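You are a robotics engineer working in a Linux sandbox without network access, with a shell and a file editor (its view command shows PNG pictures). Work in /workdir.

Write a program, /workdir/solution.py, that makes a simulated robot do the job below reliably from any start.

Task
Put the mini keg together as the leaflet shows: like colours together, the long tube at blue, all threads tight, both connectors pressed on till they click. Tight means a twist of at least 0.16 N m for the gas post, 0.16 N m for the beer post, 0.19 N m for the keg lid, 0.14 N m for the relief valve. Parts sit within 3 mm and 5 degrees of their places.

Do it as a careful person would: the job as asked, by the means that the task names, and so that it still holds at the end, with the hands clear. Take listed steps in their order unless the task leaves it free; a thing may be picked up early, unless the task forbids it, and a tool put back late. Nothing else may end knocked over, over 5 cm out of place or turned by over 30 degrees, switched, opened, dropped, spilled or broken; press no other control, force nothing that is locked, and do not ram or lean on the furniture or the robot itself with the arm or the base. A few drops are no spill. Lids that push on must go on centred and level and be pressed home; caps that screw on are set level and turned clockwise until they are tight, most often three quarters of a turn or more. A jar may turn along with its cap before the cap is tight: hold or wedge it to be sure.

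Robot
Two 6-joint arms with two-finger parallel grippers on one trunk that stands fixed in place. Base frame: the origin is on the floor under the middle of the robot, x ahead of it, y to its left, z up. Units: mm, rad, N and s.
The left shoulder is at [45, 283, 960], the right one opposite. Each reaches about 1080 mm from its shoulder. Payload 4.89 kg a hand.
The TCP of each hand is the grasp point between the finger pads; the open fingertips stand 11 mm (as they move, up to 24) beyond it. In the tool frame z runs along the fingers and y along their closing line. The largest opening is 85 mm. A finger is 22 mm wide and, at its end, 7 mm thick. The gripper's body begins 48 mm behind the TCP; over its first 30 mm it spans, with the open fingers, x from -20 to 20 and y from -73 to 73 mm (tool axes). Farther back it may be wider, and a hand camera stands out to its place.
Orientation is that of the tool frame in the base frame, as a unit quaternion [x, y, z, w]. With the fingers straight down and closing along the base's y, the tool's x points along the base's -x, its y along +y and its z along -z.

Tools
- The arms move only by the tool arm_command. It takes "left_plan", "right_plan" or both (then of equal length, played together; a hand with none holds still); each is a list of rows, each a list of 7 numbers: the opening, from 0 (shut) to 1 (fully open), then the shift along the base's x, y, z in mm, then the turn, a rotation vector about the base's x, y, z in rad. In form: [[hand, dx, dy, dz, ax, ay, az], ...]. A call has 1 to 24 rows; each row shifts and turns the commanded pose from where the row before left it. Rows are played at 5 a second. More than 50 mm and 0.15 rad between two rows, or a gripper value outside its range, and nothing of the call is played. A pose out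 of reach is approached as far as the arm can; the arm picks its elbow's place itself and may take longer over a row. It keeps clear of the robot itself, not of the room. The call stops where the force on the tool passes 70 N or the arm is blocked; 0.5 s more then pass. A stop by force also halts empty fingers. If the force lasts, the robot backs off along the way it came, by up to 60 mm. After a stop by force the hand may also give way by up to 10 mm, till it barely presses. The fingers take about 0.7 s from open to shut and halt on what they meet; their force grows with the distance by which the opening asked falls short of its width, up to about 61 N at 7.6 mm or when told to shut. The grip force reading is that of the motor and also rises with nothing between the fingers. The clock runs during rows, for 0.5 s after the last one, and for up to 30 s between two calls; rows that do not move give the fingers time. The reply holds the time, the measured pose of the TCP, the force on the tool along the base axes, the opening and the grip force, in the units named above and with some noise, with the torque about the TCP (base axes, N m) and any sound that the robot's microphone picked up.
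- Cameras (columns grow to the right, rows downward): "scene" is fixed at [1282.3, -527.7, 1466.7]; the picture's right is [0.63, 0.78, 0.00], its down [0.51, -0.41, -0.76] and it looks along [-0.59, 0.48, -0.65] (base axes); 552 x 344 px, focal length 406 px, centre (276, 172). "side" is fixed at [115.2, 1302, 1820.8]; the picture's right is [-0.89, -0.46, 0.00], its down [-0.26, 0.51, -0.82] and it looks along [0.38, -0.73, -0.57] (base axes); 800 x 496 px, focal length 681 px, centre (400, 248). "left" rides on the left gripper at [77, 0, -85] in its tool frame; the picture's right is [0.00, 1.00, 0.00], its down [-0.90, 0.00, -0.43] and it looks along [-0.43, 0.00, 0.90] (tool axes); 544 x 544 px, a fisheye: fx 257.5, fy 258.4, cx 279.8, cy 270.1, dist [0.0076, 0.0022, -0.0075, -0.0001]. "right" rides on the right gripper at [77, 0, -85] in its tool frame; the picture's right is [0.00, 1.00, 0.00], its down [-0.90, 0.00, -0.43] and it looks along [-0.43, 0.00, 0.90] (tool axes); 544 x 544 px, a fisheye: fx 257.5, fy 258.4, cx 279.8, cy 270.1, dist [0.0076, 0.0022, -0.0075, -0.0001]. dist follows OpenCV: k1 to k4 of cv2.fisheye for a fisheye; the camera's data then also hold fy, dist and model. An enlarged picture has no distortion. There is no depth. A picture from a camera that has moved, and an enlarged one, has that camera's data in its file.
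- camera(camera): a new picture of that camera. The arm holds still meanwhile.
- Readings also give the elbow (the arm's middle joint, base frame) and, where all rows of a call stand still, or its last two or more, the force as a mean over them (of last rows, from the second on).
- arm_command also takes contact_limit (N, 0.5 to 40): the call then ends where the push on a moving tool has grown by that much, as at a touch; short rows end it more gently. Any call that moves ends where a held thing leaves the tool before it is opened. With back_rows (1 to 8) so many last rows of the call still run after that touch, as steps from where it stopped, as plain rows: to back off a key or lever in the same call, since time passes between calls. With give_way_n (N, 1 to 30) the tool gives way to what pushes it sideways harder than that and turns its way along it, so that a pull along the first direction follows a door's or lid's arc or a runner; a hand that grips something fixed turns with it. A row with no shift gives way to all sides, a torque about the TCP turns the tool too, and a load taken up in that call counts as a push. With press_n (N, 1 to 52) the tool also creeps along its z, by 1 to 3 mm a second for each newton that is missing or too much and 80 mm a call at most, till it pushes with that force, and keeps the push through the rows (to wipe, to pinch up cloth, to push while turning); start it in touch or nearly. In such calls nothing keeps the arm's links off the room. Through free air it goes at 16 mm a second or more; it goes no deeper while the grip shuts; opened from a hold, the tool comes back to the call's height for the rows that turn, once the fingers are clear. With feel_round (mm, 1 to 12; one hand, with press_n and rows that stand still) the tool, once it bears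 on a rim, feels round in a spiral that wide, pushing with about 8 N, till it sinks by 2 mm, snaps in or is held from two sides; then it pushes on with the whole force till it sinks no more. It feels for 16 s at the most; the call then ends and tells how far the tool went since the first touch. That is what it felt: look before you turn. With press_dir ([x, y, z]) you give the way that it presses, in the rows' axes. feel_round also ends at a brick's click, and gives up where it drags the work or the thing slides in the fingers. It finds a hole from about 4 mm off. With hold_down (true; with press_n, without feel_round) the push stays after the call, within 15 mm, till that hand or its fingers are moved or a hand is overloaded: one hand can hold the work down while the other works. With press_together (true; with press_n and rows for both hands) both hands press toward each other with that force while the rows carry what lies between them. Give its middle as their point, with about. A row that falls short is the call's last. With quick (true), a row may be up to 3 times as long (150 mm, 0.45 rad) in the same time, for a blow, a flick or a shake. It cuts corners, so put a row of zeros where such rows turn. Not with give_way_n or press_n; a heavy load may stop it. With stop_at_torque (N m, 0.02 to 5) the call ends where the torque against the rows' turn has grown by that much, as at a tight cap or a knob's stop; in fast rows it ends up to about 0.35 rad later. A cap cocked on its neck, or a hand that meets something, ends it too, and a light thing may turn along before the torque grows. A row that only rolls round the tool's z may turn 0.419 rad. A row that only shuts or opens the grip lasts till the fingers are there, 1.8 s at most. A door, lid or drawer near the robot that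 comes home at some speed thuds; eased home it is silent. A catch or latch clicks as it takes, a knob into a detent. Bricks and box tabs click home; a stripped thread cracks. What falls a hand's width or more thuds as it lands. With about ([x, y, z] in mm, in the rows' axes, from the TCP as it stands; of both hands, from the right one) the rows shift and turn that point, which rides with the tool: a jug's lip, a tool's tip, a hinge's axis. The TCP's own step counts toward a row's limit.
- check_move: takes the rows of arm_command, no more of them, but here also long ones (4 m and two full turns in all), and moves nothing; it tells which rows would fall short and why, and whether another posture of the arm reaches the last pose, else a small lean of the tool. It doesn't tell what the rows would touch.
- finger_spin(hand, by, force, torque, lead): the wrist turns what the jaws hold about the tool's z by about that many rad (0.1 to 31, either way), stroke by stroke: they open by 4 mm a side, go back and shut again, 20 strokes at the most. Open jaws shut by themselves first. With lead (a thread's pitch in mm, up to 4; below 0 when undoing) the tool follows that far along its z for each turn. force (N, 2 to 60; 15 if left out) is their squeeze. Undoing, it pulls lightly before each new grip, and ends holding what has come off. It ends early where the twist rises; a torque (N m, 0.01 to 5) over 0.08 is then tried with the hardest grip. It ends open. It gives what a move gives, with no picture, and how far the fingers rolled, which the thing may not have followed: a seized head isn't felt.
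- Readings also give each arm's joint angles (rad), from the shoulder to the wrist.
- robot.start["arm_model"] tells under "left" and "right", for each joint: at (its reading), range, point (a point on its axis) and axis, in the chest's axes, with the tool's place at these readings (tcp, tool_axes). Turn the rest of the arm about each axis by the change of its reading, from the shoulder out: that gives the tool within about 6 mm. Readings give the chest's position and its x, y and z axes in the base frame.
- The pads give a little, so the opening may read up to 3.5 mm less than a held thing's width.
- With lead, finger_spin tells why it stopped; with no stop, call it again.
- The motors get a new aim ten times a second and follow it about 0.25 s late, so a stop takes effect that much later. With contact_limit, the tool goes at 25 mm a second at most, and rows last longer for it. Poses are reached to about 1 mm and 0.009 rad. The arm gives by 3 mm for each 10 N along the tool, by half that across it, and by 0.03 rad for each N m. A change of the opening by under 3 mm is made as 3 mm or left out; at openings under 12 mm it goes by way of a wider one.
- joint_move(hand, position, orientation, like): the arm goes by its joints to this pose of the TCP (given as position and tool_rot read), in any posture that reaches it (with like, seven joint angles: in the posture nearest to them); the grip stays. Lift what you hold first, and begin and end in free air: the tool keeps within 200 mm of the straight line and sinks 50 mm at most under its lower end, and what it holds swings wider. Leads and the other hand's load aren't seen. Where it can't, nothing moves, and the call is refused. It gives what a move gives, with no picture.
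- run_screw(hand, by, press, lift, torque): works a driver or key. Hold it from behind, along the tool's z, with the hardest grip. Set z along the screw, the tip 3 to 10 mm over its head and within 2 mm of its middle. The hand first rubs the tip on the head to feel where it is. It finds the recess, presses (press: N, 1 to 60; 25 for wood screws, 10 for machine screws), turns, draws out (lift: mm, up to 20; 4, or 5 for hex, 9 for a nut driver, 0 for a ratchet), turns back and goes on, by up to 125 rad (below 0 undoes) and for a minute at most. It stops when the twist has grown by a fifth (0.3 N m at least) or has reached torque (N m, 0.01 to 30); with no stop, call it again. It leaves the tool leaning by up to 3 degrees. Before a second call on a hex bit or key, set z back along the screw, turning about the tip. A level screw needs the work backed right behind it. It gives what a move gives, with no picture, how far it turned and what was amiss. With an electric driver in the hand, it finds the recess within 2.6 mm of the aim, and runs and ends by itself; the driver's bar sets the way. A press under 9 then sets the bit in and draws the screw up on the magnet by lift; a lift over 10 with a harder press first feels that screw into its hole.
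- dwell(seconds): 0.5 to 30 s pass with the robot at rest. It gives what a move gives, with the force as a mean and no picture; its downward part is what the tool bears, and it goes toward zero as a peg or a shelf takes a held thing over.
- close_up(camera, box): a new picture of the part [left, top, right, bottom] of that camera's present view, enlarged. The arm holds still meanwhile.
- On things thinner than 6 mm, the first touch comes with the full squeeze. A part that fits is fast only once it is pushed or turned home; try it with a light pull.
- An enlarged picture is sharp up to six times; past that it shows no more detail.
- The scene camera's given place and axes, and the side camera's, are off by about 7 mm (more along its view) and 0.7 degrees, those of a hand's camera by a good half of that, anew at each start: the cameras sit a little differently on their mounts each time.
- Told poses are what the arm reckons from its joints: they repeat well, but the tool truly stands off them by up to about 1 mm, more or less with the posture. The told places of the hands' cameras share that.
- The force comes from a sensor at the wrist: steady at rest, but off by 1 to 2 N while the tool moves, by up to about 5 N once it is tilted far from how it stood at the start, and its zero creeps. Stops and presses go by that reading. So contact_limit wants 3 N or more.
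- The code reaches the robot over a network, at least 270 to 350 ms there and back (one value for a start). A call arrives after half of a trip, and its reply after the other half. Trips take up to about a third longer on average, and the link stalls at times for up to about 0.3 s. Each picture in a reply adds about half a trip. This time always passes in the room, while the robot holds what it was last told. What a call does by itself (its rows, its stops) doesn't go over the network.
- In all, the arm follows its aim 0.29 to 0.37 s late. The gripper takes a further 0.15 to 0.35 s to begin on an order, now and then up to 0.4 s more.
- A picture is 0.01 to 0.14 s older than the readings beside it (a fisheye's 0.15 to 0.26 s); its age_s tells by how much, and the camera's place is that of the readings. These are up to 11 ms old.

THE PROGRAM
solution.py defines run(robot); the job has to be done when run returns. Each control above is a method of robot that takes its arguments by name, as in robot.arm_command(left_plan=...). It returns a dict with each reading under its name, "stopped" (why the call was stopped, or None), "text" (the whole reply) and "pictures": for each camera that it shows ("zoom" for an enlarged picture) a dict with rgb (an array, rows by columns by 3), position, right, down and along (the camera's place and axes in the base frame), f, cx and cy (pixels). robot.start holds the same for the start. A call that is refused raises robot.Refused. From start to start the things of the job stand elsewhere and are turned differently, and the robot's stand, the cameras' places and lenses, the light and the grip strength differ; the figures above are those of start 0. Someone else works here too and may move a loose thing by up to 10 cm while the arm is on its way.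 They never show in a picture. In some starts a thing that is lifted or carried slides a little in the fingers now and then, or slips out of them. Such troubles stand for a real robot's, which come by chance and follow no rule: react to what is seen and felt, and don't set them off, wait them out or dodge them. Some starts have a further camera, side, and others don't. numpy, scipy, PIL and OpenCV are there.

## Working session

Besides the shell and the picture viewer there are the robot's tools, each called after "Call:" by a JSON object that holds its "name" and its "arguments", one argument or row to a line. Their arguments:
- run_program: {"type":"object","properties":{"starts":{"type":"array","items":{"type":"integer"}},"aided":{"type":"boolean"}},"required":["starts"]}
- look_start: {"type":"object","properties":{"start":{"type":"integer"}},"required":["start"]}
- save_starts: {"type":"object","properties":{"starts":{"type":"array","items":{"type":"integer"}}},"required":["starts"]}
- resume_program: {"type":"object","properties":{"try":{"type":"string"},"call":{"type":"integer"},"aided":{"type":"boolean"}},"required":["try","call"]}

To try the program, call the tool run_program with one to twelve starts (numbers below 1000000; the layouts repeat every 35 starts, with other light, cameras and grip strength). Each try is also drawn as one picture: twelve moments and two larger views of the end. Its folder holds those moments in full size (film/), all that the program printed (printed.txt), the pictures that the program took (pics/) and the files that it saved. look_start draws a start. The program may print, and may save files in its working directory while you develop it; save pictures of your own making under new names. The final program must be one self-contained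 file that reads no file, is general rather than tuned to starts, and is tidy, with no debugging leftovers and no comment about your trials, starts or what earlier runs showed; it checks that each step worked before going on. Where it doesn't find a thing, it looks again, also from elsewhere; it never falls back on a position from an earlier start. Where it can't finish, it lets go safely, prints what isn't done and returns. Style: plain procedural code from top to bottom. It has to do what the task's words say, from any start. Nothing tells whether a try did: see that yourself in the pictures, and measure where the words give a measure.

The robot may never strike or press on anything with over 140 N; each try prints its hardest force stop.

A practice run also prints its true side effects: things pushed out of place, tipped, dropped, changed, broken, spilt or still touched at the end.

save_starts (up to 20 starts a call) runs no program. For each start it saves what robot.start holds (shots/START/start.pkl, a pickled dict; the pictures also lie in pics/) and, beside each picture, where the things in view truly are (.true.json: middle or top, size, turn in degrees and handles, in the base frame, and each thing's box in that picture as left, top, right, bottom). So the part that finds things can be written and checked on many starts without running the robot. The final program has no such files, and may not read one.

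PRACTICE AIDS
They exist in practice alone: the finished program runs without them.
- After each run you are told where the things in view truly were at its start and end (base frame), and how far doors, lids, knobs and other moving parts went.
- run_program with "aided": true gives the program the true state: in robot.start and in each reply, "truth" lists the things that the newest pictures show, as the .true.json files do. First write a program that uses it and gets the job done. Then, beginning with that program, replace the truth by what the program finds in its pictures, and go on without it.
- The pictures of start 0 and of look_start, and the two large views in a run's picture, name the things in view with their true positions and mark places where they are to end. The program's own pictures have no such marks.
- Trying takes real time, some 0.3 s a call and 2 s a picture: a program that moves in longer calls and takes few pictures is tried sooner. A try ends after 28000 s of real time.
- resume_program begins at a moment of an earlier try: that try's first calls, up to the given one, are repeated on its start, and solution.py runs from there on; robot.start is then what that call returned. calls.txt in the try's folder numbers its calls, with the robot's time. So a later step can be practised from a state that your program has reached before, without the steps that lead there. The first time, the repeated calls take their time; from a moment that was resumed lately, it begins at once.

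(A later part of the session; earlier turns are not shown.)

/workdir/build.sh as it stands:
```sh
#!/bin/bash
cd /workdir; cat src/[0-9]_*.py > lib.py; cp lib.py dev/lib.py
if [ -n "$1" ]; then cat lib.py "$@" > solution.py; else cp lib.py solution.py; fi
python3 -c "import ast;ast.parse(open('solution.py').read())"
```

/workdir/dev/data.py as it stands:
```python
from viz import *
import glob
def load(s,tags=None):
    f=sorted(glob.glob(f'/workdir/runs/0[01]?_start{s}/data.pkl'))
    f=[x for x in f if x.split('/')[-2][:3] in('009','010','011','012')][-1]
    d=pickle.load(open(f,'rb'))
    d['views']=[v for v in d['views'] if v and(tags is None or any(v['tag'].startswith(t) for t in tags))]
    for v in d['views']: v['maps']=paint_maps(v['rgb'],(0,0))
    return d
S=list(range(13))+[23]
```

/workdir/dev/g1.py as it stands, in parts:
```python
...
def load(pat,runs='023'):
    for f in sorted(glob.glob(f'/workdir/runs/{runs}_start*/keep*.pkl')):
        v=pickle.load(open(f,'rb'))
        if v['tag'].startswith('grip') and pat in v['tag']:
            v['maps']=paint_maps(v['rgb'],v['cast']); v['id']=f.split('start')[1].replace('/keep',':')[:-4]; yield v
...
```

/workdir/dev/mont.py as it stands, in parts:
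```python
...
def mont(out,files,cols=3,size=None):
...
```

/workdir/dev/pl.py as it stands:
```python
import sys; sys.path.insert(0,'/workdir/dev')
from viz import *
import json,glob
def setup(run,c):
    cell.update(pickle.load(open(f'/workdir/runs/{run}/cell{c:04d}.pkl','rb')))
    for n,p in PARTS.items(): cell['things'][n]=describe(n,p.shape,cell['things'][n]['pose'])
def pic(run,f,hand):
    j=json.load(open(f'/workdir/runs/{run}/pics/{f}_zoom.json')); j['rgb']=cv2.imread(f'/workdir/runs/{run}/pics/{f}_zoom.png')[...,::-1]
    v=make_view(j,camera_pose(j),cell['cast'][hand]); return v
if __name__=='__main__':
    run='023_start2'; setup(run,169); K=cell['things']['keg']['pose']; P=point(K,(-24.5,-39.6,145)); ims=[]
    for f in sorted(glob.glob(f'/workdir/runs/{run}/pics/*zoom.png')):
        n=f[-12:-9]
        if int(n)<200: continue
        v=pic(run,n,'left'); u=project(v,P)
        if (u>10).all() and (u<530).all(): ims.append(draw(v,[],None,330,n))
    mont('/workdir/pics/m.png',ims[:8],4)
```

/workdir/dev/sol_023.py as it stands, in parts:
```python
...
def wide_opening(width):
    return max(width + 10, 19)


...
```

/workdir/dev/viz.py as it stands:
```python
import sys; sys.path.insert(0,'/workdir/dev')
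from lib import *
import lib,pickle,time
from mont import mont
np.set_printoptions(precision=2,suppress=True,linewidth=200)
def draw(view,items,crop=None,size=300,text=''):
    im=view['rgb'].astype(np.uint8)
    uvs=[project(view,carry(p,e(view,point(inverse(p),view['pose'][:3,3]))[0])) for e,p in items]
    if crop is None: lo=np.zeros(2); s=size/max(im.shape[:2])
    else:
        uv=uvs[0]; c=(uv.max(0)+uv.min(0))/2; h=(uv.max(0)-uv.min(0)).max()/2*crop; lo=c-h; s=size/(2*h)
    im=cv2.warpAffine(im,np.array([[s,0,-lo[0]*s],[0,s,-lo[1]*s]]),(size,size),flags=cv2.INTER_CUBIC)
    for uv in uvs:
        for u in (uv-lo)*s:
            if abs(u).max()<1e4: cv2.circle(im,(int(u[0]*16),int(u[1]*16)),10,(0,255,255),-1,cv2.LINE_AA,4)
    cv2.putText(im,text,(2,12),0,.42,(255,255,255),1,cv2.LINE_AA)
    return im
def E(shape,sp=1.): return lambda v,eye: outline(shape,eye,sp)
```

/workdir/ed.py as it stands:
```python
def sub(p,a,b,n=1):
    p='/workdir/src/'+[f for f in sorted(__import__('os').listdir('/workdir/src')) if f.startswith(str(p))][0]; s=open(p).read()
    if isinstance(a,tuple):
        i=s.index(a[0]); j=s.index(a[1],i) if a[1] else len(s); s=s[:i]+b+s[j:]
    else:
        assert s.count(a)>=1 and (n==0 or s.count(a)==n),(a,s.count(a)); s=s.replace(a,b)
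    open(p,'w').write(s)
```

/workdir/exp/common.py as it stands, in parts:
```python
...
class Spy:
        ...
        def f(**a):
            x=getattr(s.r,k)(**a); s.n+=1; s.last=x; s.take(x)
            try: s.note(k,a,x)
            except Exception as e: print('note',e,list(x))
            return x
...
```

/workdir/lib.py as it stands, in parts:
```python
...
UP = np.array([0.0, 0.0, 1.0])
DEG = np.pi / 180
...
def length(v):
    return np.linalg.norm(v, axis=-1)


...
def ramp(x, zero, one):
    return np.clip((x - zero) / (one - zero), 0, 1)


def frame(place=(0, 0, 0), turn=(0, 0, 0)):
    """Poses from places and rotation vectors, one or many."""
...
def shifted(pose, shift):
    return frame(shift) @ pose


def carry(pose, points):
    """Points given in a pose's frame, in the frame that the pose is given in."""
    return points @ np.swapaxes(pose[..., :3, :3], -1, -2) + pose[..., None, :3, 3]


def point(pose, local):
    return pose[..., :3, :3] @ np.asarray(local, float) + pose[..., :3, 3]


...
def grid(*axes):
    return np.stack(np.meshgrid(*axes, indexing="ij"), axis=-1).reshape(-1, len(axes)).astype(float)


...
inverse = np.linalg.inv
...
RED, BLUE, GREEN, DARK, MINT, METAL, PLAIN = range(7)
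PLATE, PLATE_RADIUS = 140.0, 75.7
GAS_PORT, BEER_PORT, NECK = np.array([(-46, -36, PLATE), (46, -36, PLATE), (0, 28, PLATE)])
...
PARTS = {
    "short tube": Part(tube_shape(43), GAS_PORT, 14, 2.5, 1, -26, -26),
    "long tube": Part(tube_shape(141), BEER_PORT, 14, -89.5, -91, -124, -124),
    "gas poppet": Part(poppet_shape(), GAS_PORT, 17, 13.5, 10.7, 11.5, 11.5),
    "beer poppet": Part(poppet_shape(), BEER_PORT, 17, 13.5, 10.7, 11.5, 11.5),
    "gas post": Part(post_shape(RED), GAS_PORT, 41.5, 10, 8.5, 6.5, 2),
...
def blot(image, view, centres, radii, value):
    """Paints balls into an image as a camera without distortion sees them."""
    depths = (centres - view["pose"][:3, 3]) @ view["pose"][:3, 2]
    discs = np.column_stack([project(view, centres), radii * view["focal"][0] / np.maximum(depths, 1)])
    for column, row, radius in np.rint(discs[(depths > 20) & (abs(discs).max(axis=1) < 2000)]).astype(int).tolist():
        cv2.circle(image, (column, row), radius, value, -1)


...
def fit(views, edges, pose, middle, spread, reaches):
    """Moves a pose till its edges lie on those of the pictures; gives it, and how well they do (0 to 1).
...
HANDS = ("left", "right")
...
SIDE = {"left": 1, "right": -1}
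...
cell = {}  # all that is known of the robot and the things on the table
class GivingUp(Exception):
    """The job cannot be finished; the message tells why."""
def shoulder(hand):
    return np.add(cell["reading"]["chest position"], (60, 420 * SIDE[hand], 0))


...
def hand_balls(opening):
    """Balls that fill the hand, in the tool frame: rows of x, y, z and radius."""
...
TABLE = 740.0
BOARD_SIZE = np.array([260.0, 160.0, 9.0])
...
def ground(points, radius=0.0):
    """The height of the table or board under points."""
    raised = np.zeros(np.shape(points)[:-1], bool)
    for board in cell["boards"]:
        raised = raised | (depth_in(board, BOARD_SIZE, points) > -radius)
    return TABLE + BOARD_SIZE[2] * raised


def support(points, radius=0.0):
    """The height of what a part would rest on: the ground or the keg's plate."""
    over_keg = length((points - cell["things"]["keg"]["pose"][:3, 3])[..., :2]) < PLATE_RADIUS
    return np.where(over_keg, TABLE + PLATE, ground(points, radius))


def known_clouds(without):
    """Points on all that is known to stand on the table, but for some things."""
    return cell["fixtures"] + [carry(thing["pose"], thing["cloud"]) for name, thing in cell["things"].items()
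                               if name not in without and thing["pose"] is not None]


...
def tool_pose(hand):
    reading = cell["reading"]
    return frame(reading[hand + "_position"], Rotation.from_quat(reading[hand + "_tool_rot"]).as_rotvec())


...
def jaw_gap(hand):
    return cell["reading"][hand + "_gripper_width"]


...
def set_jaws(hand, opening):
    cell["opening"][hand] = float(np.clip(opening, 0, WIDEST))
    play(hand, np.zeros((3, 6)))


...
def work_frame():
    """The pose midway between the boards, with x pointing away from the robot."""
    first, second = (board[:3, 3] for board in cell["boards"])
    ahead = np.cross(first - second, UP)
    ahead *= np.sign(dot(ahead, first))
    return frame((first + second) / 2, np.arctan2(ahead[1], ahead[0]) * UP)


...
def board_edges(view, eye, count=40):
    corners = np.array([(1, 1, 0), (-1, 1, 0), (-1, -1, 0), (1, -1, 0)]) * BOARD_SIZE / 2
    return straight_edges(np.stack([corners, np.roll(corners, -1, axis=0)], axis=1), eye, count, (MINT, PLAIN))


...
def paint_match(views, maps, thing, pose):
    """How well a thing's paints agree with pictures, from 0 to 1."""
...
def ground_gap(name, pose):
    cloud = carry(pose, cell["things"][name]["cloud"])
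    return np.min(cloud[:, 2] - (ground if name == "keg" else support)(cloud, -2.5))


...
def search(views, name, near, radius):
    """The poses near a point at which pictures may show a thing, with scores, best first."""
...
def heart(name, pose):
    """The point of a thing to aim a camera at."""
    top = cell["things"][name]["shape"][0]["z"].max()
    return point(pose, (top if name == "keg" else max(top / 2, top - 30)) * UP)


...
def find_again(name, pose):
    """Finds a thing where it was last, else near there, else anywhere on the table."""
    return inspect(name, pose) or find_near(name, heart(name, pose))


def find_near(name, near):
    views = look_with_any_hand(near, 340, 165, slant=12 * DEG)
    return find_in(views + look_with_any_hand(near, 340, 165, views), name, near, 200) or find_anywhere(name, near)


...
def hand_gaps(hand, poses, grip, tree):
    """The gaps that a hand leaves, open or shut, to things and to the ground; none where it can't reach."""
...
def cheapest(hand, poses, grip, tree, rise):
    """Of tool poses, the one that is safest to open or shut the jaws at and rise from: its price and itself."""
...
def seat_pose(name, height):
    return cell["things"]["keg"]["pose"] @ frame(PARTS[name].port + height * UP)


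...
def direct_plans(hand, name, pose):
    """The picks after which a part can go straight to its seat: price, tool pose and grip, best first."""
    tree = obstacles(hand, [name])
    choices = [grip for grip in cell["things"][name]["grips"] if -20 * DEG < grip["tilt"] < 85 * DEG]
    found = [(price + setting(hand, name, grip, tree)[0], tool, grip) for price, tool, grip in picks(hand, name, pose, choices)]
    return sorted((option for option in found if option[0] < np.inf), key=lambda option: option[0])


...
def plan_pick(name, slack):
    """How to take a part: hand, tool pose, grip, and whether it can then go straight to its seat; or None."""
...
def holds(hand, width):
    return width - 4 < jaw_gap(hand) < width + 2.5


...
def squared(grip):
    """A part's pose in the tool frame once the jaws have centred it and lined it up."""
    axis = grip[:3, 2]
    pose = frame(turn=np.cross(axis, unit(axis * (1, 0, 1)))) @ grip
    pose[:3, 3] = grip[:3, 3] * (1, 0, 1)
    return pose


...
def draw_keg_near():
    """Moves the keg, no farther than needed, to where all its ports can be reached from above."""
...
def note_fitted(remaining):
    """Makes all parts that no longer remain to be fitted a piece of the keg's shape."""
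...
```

View /workdir/pics/m.png

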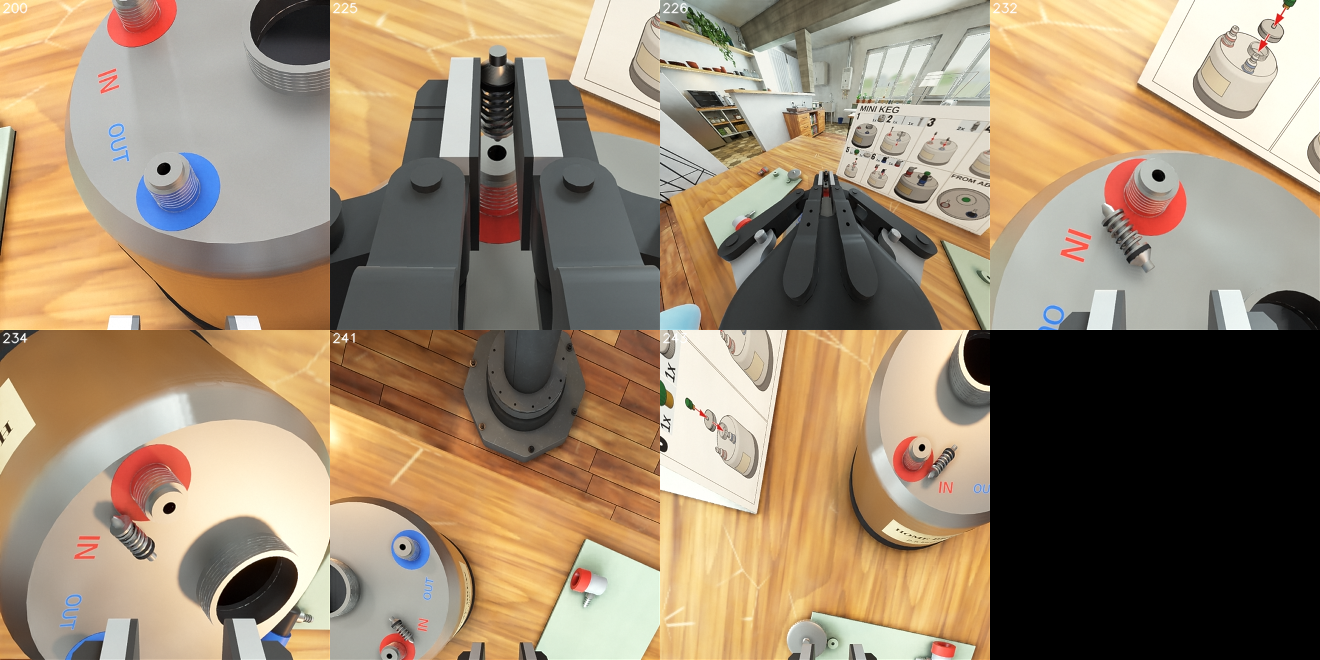

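```bash
cd /workdir && cat > /tmp/e.py <<'E'
import sys; sys.path.insert(0,'/workdir')
from ed import sub
sub(4,('def search_maps','\n\n\ndef guesses'),
'''def bare_plate(view):
    """Where a picture shows the keg's plate and nothing that belongs on it."""
    keg = cell["things"]["keg"]
    cloud, plate = keg["cloud"], np.zeros_like(view["free"])
    level = (abs(cloud[:, 2] - PLATE) < 0.1) & (length(cloud[:, :2]) < PLATE_RADIUS - 2)
    blot(plate, view, carry(keg["pose"], cloud[level]), 4, 1)
    blot(plate, view, carry(keg["pose"], cloud[cloud[:, 2] > PLATE + 0.1]), 2, 0)
    return plate * view["free"]


def search_maps(view, name):
    """Paint maps in which all that is not table, board or plate counts as metal, and known things are blanked."""
    maps = view["maps"] / np.float32(255)
    light = cv2.GaussianBlur(view["rgb"][..., 1].astype(np.float32), (0, 0), 0.8) + 12
    board = np.zeros_like(view["free"])
    plate = np.zeros_like(board) if name == "keg" else bare_plate(view)
    for pose in cell["boards"]:
        blot(board, view, carry(pose, grid(np.linspace(-128, 128, 65), np.linspace(-78, 78, 40), (0, -7))), 3, 1)
    window = int(70 * view["focal"][0] / (view["pose"][2, 3] - TABLE))
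    on_board, on_plate = (ramp(light / (ndimage.grey_closing(light * area, window) + 1), 0.9, darkest)
                          for area, darkest in ((board, 0.7), (plate, 0.5)))
    maps[METAL] = np.select([plate > 0, board > 0], [on_plate, np.maximum((1 - maps[MINT]) * (light < 255), 0.7 * on_board)],
                            maps.sum(axis=0).clip(0, 1))
    rims = np.concatenate([carry(pose, board_edges(view, UP, 200)[0]) for pose in cell["boards"]])
    blot(maps[METAL], view, np.concatenate([rims, rims - BOARD_SIZE[2] * UP]), 1.3, 0.25)
    unknown = view["free"].copy()
    for cloud in known_clouds([name])[1:]:
        blot(unknown, view, cloud, 2 if len(cloud) < 1500 else 6, 0)
    return maps * (unknown | plate)''')
sub(4,'''            spot = eye + ray * (TABLE + 5 + height - eye[2]) / ray[2]
            spot = eye + ray * (ground(spot) + height - eye[2]) / ray[2]
''','''            high, low = eye + np.outer(TABLE + np.array([PLATE, 5]) + height - eye[2], ray / ray[2])
            level = TABLE + PLATE if name != "keg" and support(high) == TABLE + PLATE else ground(low)
            spot = eye + ray * (level + height - eye[2]) / ray[2]
''')
sub(4,'    return np.min(cloud[:, 2] - ground(cloud, -2.5))','    return np.min(cloud[:, 2] - (ground if name == "keg" else support)(cloud, -2.5))')
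sub(4,'ground(centre) + 5)','support(centre) + 5)')
sub(4,'''    return match * paint_match(views, maps, thing, pose) * ramp(abs(ground_gap(name, pose)), 12, 3), pose''',
'''    if any(length(heart(name, pose) - place) < 6 for place in thing["not at"]):
        match = 0
    return match * paint_match(views, maps, thing, pose) * ramp(abs(ground_gap(name, pose)), 12, 3), pose''')
sub(3,'"pose": pose, "failed": []}','"pose": pose, "failed": [], "not at": []}')
sub(6,'''    if not holds(hand, grip["width"]):
        set_jaws(hand, max(opening''','''    if not holds(hand, grip["width"]):
        if jaw_gap(hand) < max(grip["width"] - 7, 2):
            thing["not at"].append(heart(name, thing["pose"]))
        set_jaws(hand, max(opening''')
sub(9,('def locate','\n\n\ndef pick_up'),
'''def locate(name):
    """Makes sure of where a loose part lies."""
    thing = cell["things"][name]
    if thing["pose"] is not None:
        found = find_again(name, thing["pose"])
    else:
        found = find_near(name, thing.get("lost at", work_frame()[:3, 3]))
    while not found and thing["not at"]:
        found = find_near(name, thing["not at"].pop())
    if not found:
        raise GivingUp(f"the {name} cannot be found")


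def note_lost(name, pose):
    place = heart(name, pose)
    cell["things"][name].update({"pose": None, "lost at": np.append(place[:2], support(place))})''')
sub(9,'''        thing["lost at"] = np.append(heart(name, tool_pose(hand) @ thing["grip"])[:2], TABLE)
''','''        note_lost(name, tool_pose(hand) @ thing["grip"])
''')
sub(9,'''    thing.update({"askew": True} if seen else {"pose": None, "lost at": seat_pose(name, -PLATE)[:3, 3]})
''','''    if seen:
        thing["askew"] = True
    else:
        note_lost(name, seat_pose(name, 0))
''')
# opening as part of a grip
sub(5,'''def grips(name):
    """Ways to hold a part: its pose in the tool frame, the jaws' gap, the tool's tilt to it and a price."""''',
'''def grips(name, slack):
    """Ways to hold a part: its pose in the tool frame, the jaws' gap shut and open, the tool's tilt and a price."""''')
sub(5,'''            found.append({"pose": poses[index], "width": width, "tilt": tilt, "price": 25 / min(firmness[index], 45)})''',
'''            found.append({"pose": poses[index], "width": width, "opening": max(width, 9) + slack, "tilt": tilt,
                          "price": 25 / min(firmness[index], 45)})''')
sub(5,('def wide_opening','def hand_gaps'),'')
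sub(5,'def hand_gaps(hand, poses, width, tree)','def hand_gaps(hand, poses, grip, tree)')
sub(5,'hand_balls(width), hand_balls(wide_opening(width))[:-5]','hand_balls(grip["width"]), hand_balls(grip["opening"])[:-5]')
sub(5,'def cheapest(hand, poses, width, tree, rise)','def cheapest(hand, poses, grip, tree, rise)')
sub(5,'hand_gaps(hand, poses, width, tree)','hand_gaps(hand, poses, grip, tree)')
sub(5,'grip["width"], tree','grip, tree',0)
sub(5,'''    if "grips" not in thing:
        thing["grips"] = grips(name)
''','''    thing["grips"] = grips(name, slack)
''')
sub(5,'def plan_pick(name)','def plan_pick(name, slack)')
sub(9,'plan = plan_pick(name)','plan = plan_pick(name, 10) or plan_pick(name, 4)')
sub(6,'opening = wide_opening(grip["width"])','opening = grip["opening"]')
sub(6,'''    thing.update(grip=inverse(tool_pose(hand)) @ thing["pose"], width=grip["width"])
    thing["grip"] = squared(thing["grip"])
    thing["pose"] = None
''','''    thing.update(grip=squared(inverse(tool_pose(hand)) @ thing["pose"]), width=grip["width"], opening=opening, pose=None)
''')
sub(6,'"width": thing["width"], "tilt"','"width": thing["width"], "opening": thing["opening"], "tilt"')
sub(6,'''    if thing["kind"] == "poppet":
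        set_jaws(hand, thing["width"] + 3.2)
    set_jaws(hand, wide_opening(thing["width"]))''','''    if thing["kind"] == "poppet":
        set_jaws(hand, thing["width"] + 3.2)
    set_jaws(hand, thing["opening"])''')
sub(6,'''    yaws, tilts = (grid(''','''    grip = {"width": width, "opening": width + 10}
    yaws, tilts = (grid(''')
sub(6,'tool[None], width, tree, 55','tool[None], grip, tree, 55')
sub(6,'set_jaws(hand, wide_opening(width))','set_jaws(hand, grip["opening"])')
E
python3 /tmp/e.py && ./build.sh exp/common.py && grep -n wide_opening src/*; cat > dev/pl2.py <<'E'
from pl import *
run='023_start2'; setup(run,169); K=cell['things']['keg']['pose']; P=point(K,(-24.5,-39.6,145)); cell['things']['gas poppet']['pose']=None; ims=[]
for fs in (('241','243'),('232','234')):
    vs=[pic(run,f,'left') for f in fs]
    for v in vs: v['pose'][:3,3]=(v['pose']@frame((0,0,0)))[:3,3]
    for v in vs:
        p,m=fit([v],E(cell['things']['keg']['shape'],1.2),K,np.array([0,0,140.]),np.array([9,9,9,1e-3,1e-3,.02]),(12,8,4,2,1)); v['pose']=K@inverse(p)@v['pose']
    t=time.time(); f=search(vs,'gas poppet',P,200); print([(round(s,2),(heart('gas poppet',p)-P).round()) for s,p in f[:4]],time.time()-t)
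    for v in vs: ims+=[draw(dict(v,rgb=np.dstack([search_maps(v,'gas poppet')[METAL]*255]*3)),[(E(PARTS['gas poppet'].shape),f[0][1])],None,300)]
mont('/workdir/pics/m.png',ims,4)
st=pickle.load(open('/workdir/shots/2/start.pkl','rb')); cell['reading']=st; cell['things']['gas poppet']['pose']=shifted(f[0][1],-ground_gap('gas poppet',f[0][1])*UP)
for sl in(10,4):
    t=time.time(); p=plan_pick('gas poppet',sl); print(p and (p[0],p[2]['tilt']/DEG,p[3]),time.time()-t)
E
rm -f pics/m.png; cd dev; export OMP_NUM_THREADS=1 OPENBLAS_NUM_THREADS=1; python3 pl2.py
```

```text
[(np.float64(0.24), array([-0.,  0., -0.])), (np.float64(0.13), array([  20.,  197., -121.])), (np.float64(0.07), array([19., 13.,  0.])), (np.float64(0.05), array([35.,  3.,  7.]))] 0.8232884407043457
[(np.float64(0.27), array([ 0., -0., -0.])), (np.float64(0.17), array([-69., -93.,   0.])), (np.float64(0.07), array([-73., -35.,  -3.])), (np.float64(0.03), array([-43.,   2.,   2.]))] 1.0381033420562744
('left', np.float64(105.0), False) 1.8016853332519531
('left', np.float64(105.0), False) 1.8143863677978516
```

View /workdir/pics/m.png

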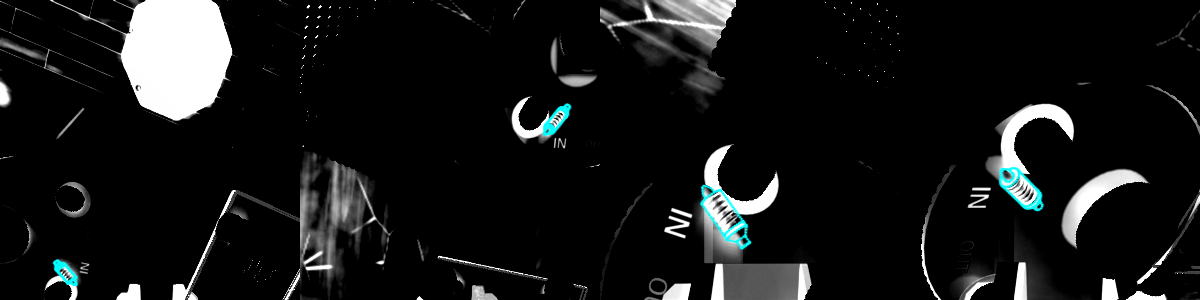

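```bash
cd /workdir && python3 - <<'E'
from ed import sub
sub(4,'''    blot(plate, view, carry(keg["pose"], cloud[cloud[:, 2] > PLATE + 0.1]), 2, 0)
''','''    rings = length(cloud[:, None] - [GAS_PORT, BEER_PORT]).min(axis=1) < 16
    blot(plate, view, carry(keg["pose"], cloud[rings | (cloud[:, 2] > PLATE + 0.1)]), 2, 0)
''')
E
./build.sh exp/common.py; export OMP_NUM_THREADS=1 OPENBLAS_NUM_THREADS=1; (cd dev; python3 pl2.py | cut -c1-150); for s in 2 7; do c=$(ls runs/023_start$s/cell*.pkl | head -1); ( time python3 dev/fake.py ${c#runs/} 2>&1 | grep -v -E "^  (keg|on seat|in hand|tip|gripped|TRUE|lowered)" | tr -s ' ' | tr '\n' ';' | cut -c1-1800 ) > /tmp/f$s.txt 2>&1 & done; wait; cat /tmp/f2.txt /tmp/f7.txt
```

```text
[(np.float64(0.22), array([ 0.,  0., -0.])), (np.float64(0.13), array([  20.,  197., -121.])), (np.float64(0.07), array([  15.,  148., -137.])), (np.f
[(np.float64(0.24), array([ 0., -0., -0.])), (np.float64(0.17), array([-69., -93.,   0.])), (np.float64(0.02), array([ -0., -38.,  -3.])), (np.float64
('left', np.float64(105.0), False) 1.7828526496887207
('left', np.float64(105.0), False) 1.8042559623718262
short tube 2 4.2; plan left 80 7.7 0.7 True; setting 3.3 80.00000000000003;DONE short tube;long tube 27 44.00000000000001; plan right 62 7.7 0.6 True; setting 1.5 62.000000000000036;DONE long tube;gas poppet 55 107.30000000000007; plan left 55 9.4 2.8 True; setting 2.5 55.00000000000001;DONE gas poppet;beer poppet 80 146.49999999999997; plan right 90 9.4 0.7 False;beer poppet 94 178.19999999999985;Stopped: the beer poppet lies where no hand can grip it. Not done: beer poppet, gas post, beer post, lid, valve, gas connector, beer connector.;sim time 181.29999999999984;

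real	0m10.835s
user	0m10.674s
sys	0m0.056s
 move keg [-65. 30. 0.] 1.5284937078380503 left;short tube 14 27.199999999999992; plan left 30 7.7 2.0 True; setting 5.5 29.99999999999999;DONE short tube;long tube 38 66.30000000000004; plan right 55 7.7 0.6 True; setting 1.6 55.00000000000003;DONE long tube;gas poppet 64 116.8000000000001; plan left 90 9.4 0.7 False;gas poppet 78 147.1;Stopped: the gas poppet lies where no hand can grip it. Not done: gas poppet, beer poppet, gas post, beer post, lid, valve, gas connector, beer connector.;sim time 150.39999999999998;

real	0m11.063s
user	0m10.972s
sys	0m0.049s
```

```bash
cd /workdir && sed -i "s/^def find_again.*/def find_again(n,p,*a): S.cell['things'][n]['pose']=p if n=='keg' or S.ground_gap(n,p)>-.6 else S.shifted(p,-S.ground_gap(n,p)*S.UP); return True/" dev/fake.py; cat dev/p1.py
```

```text
from data import *
import types
P=pickle.load(open('poses.pkl','rb'))
def setup(s):
    poses,b,f,st=P[s]; set_up(types.SimpleNamespace(start=st)); cell.update(boards=b,fixtures=f)
    for h in HANDS: st[h+'_position']=shoulder(h)+(380,20*SIDE[h],150)
    for n in poses: cell['things'][n]['pose']=poses[n]
def mount(n):
    k=cell['things']['keg']; rel=inverse(k['pose'])@seat_pose(n)
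    cell['things']['keg']=describe('keg',k['shape']+[dict(b,pose=rel@b['pose']) for b in PARTS[n][0]],k['pose']); cell['things'][n]['pose']=None
def one(s):
    setup(s); out=[]
    for n in PARTS:
        t0=time.time(); r=plan_pick(n)
        if r is None: out.append(f'{n}: NONE')
        else:
            h,tool,g,direct=r; pr=direct_plans(h,n,cell['things'][n]['pose'])
            out.append(f"{n[0]}{n.split()[-1][:3]}:{h[0]}{g['tilt']/DEG:.0f}/{g['width']:.0f} {pr[0][0] if pr else 99:.1f}{'' if direct else ' STAGE'} {time.time()-t0:.0f}s")
        mount(n)
    return f'{s} '+' | '.join(out)
if __name__=='__main__':
    import multiprocessing as mp; cv2.setNumThreads(1)
    for o in mp.Pool(2).imap(one,[int(a) for a in sys.argv[1:]] or S): print(o,flush=True)
```

```bash
cd /workdir/dev && cat > p2.py <<'E'
from pl import *
def load(run):
    c=sorted(glob.glob(f'/workdir/runs/{run}/cell*.pkl'))[0]; setup(run,int(c[-8:-4]))
    st=pickle.load(open('/workdir/shots/0/start.pkl','rb')); cell['reading']=st
    for h in HANDS: st[h+'_position']=shoulder(h)+(380,20*SIDE[h],150)
def one(run):
    load(run); out=[]; rem=list(PARTS)
    def mk(s): cell['things']['keg']['pose']=shifted(cell['things']['keg']['pose'],s)
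    lib.move_keg=mk; draw_keg_near()
    for n in PARTS:
        r=plan_pick(n,10) if cell['things'][n]['pose'] is not None else None
        if r is None: out.append(f'{n}: NONE')
        else:
            h,tool,g,direct=r; pr=direct_plans(h,n,cell['things'][n]['pose'])
            out.append(f"{h[0]}{g['tilt']/DEG:.0f}/{g['width']:.0f} {g['price']:.1f} {pr[0][0] if pr else 99:.0f}{'' if direct else 'S'}")
        rem.remove(n); note_fitted(rem)
    return run[9:]+' '+'|'.join(out)
if __name__=='__main__':
    import multiprocessing as mp; cv2.setNumThreads(1)
    for o in mp.Pool(2).imap(one,[f'{sys.argv[1]}_start{s}' for s in sys.argv[2:]]): print(o,flush=True)
E
export OMP_NUM_THREADS=1 OPENBLAS_NUM_THREADS=1; time python3 p2.py 023 $(seq 0 11); cd ..;  for s in 2 7; do c=$(ls runs/023_start$s/cell*.pkl | head -1); ( python3 dev/fake.py ${c#runs/} 2>&1 | grep -E "DONE|Stop|Err|NO ROUTE|FAIL|together|sim time|File" | tr -s ' ' | tr '\n' ';' | cut -c1-1000 ) > /tmp/f$s.txt 2>&1 & done; wait; cat /tmp/f2.txt /tmp/f7.txt
```

```text
0 l55/8 2.3 6|r62/8 0.6 3|l90/9 0.6 11S|r-90/9 0.6 99S|l55/27 0.7 3|r45/17 1.0 4|l0/58 0.7 2|r150/16 2.0 99S|l55/31 0.6 3|r70/31 0.6 4
1 l55/8 2.3 6|r62/8 0.6 3|l15/9 0.8 2|r-90/9 0.6 10S|l45/17 0.8 3|r45/27 0.8 3|l0/58 0.7 2|r0/25 0.6 1|l55/31 0.6 3|r55/31 0.6 3
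2 l80/8 0.7 5|r55/8 0.6 3|l55/9 2.8 6|r90/9 0.7 99S|l55/27 0.7 3|r62/27 0.6 3|l0/58 0.7 2|r0/25 0.6 2|l55/31 0.6 3|r55/31 0.6 4
3 l55/8 2.3 6|r55/8 0.6 3|l0/9 0.8 2|r-90/9 0.6 99S|l62/27 1.2 3|r80/17 1.2 5|l0/58 0.7 2|r0/25 0.6 1|l45/31 0.6 2|r62/31 0.6 3
4 l55/8 2.3 6|r62/8 0.6 3|l55/9 2.8 6|r90/9 0.6 12S|l80/17 1.2 6|r55/27 0.7 3|l0/58 0.7 2|r0/25 0.6 1|l62/31 0.6 3|r55/31 0.6 2
5 l30/8 2.0 9|r62/8 0.6 3|l80/9 0.7 4|r0/9 0.8 2|l45/27 0.8 3|r62/27 0.7 3|l0/58 0.7 2|r15/25 0.6 2|l62/31 0.9 3|r55/31 0.6 3
6 l55/8 2.3 6|r62/8 0.6 3|l0/9 0.8 2|r0/9 0.8 2|l55/27 0.7 4|r62/27 0.6 3|l0/58 0.7 2|r0/25 0.6 1|l55/31 0.6 3|r55/31 0.6 3
7 l30/8 2.0 8|r62/8 0.6 3|l45/9 3.0 6|r-90/9 0.6 99S|l45/27 0.8 3|r70/27 0.6 3|l0/58 0.7 2|r0/25 0.6 1|l62/31 0.6 3|r62/31 0.6 3
8 l55/8 2.3 6|r62/8 0.6 3|l-90/9 0.6 99S|r-90/9 0.6 10S|l62/17 0.6 3|r70/17 1.6 5|l0/58 0.7 2|r0/25 0.6 1|l70/31 0.6 3|r45/31 0.6 2
9 l55/8 2.3 7|r55/8 0.6 3|l55/9 2.8 6|r90/9 0.6 99S|l62/27 0.6 3|r62/27 0.6 3|l0/58 0.7 2|r0/25 0.6 1|l45/31 0.6 2|r70/31 0.6 3
10 l55/8 2.3 6|r55/8 0.6 3|l15/9 0.8 2|r55/9 2.8 6|l55/27 0.7 3|r62/27 0.6 3|l0/58 0.7 2|r0/25 0.6 1|l55/31 0.6 3|r55/31 0.6 2
11 l55/8 2.3 6|r62/8 0.6 3|l-90/9 0.6 99S|r-90/9 0.6 99S|l45/27 0.8 3|r70/27 0.7 4|l15/58 0.8 2|r0/25 0.6 1|l45/31 0.6 2|r55/31 0.6 3
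DONE short tube;DONE long tube;DONE gas poppet;DONE beer poppet;DONE gas post;DONE beer post;DONE lid;DONE valve;DONE gas connector;DONE beer connector;The keg is put together.;sim time 724.8000000000018;
DONE short tube;DONE long tube;DONE gas poppet;DONE beer poppet;DONE gas post;DONE beer post;DONE lid;DONE valve;DONE gas connector;DONE beer connector;The keg is put together.;sim time 791.0000000000031;
real	3m57.761s
user	7m46.471s
sys	0m0.350s
```

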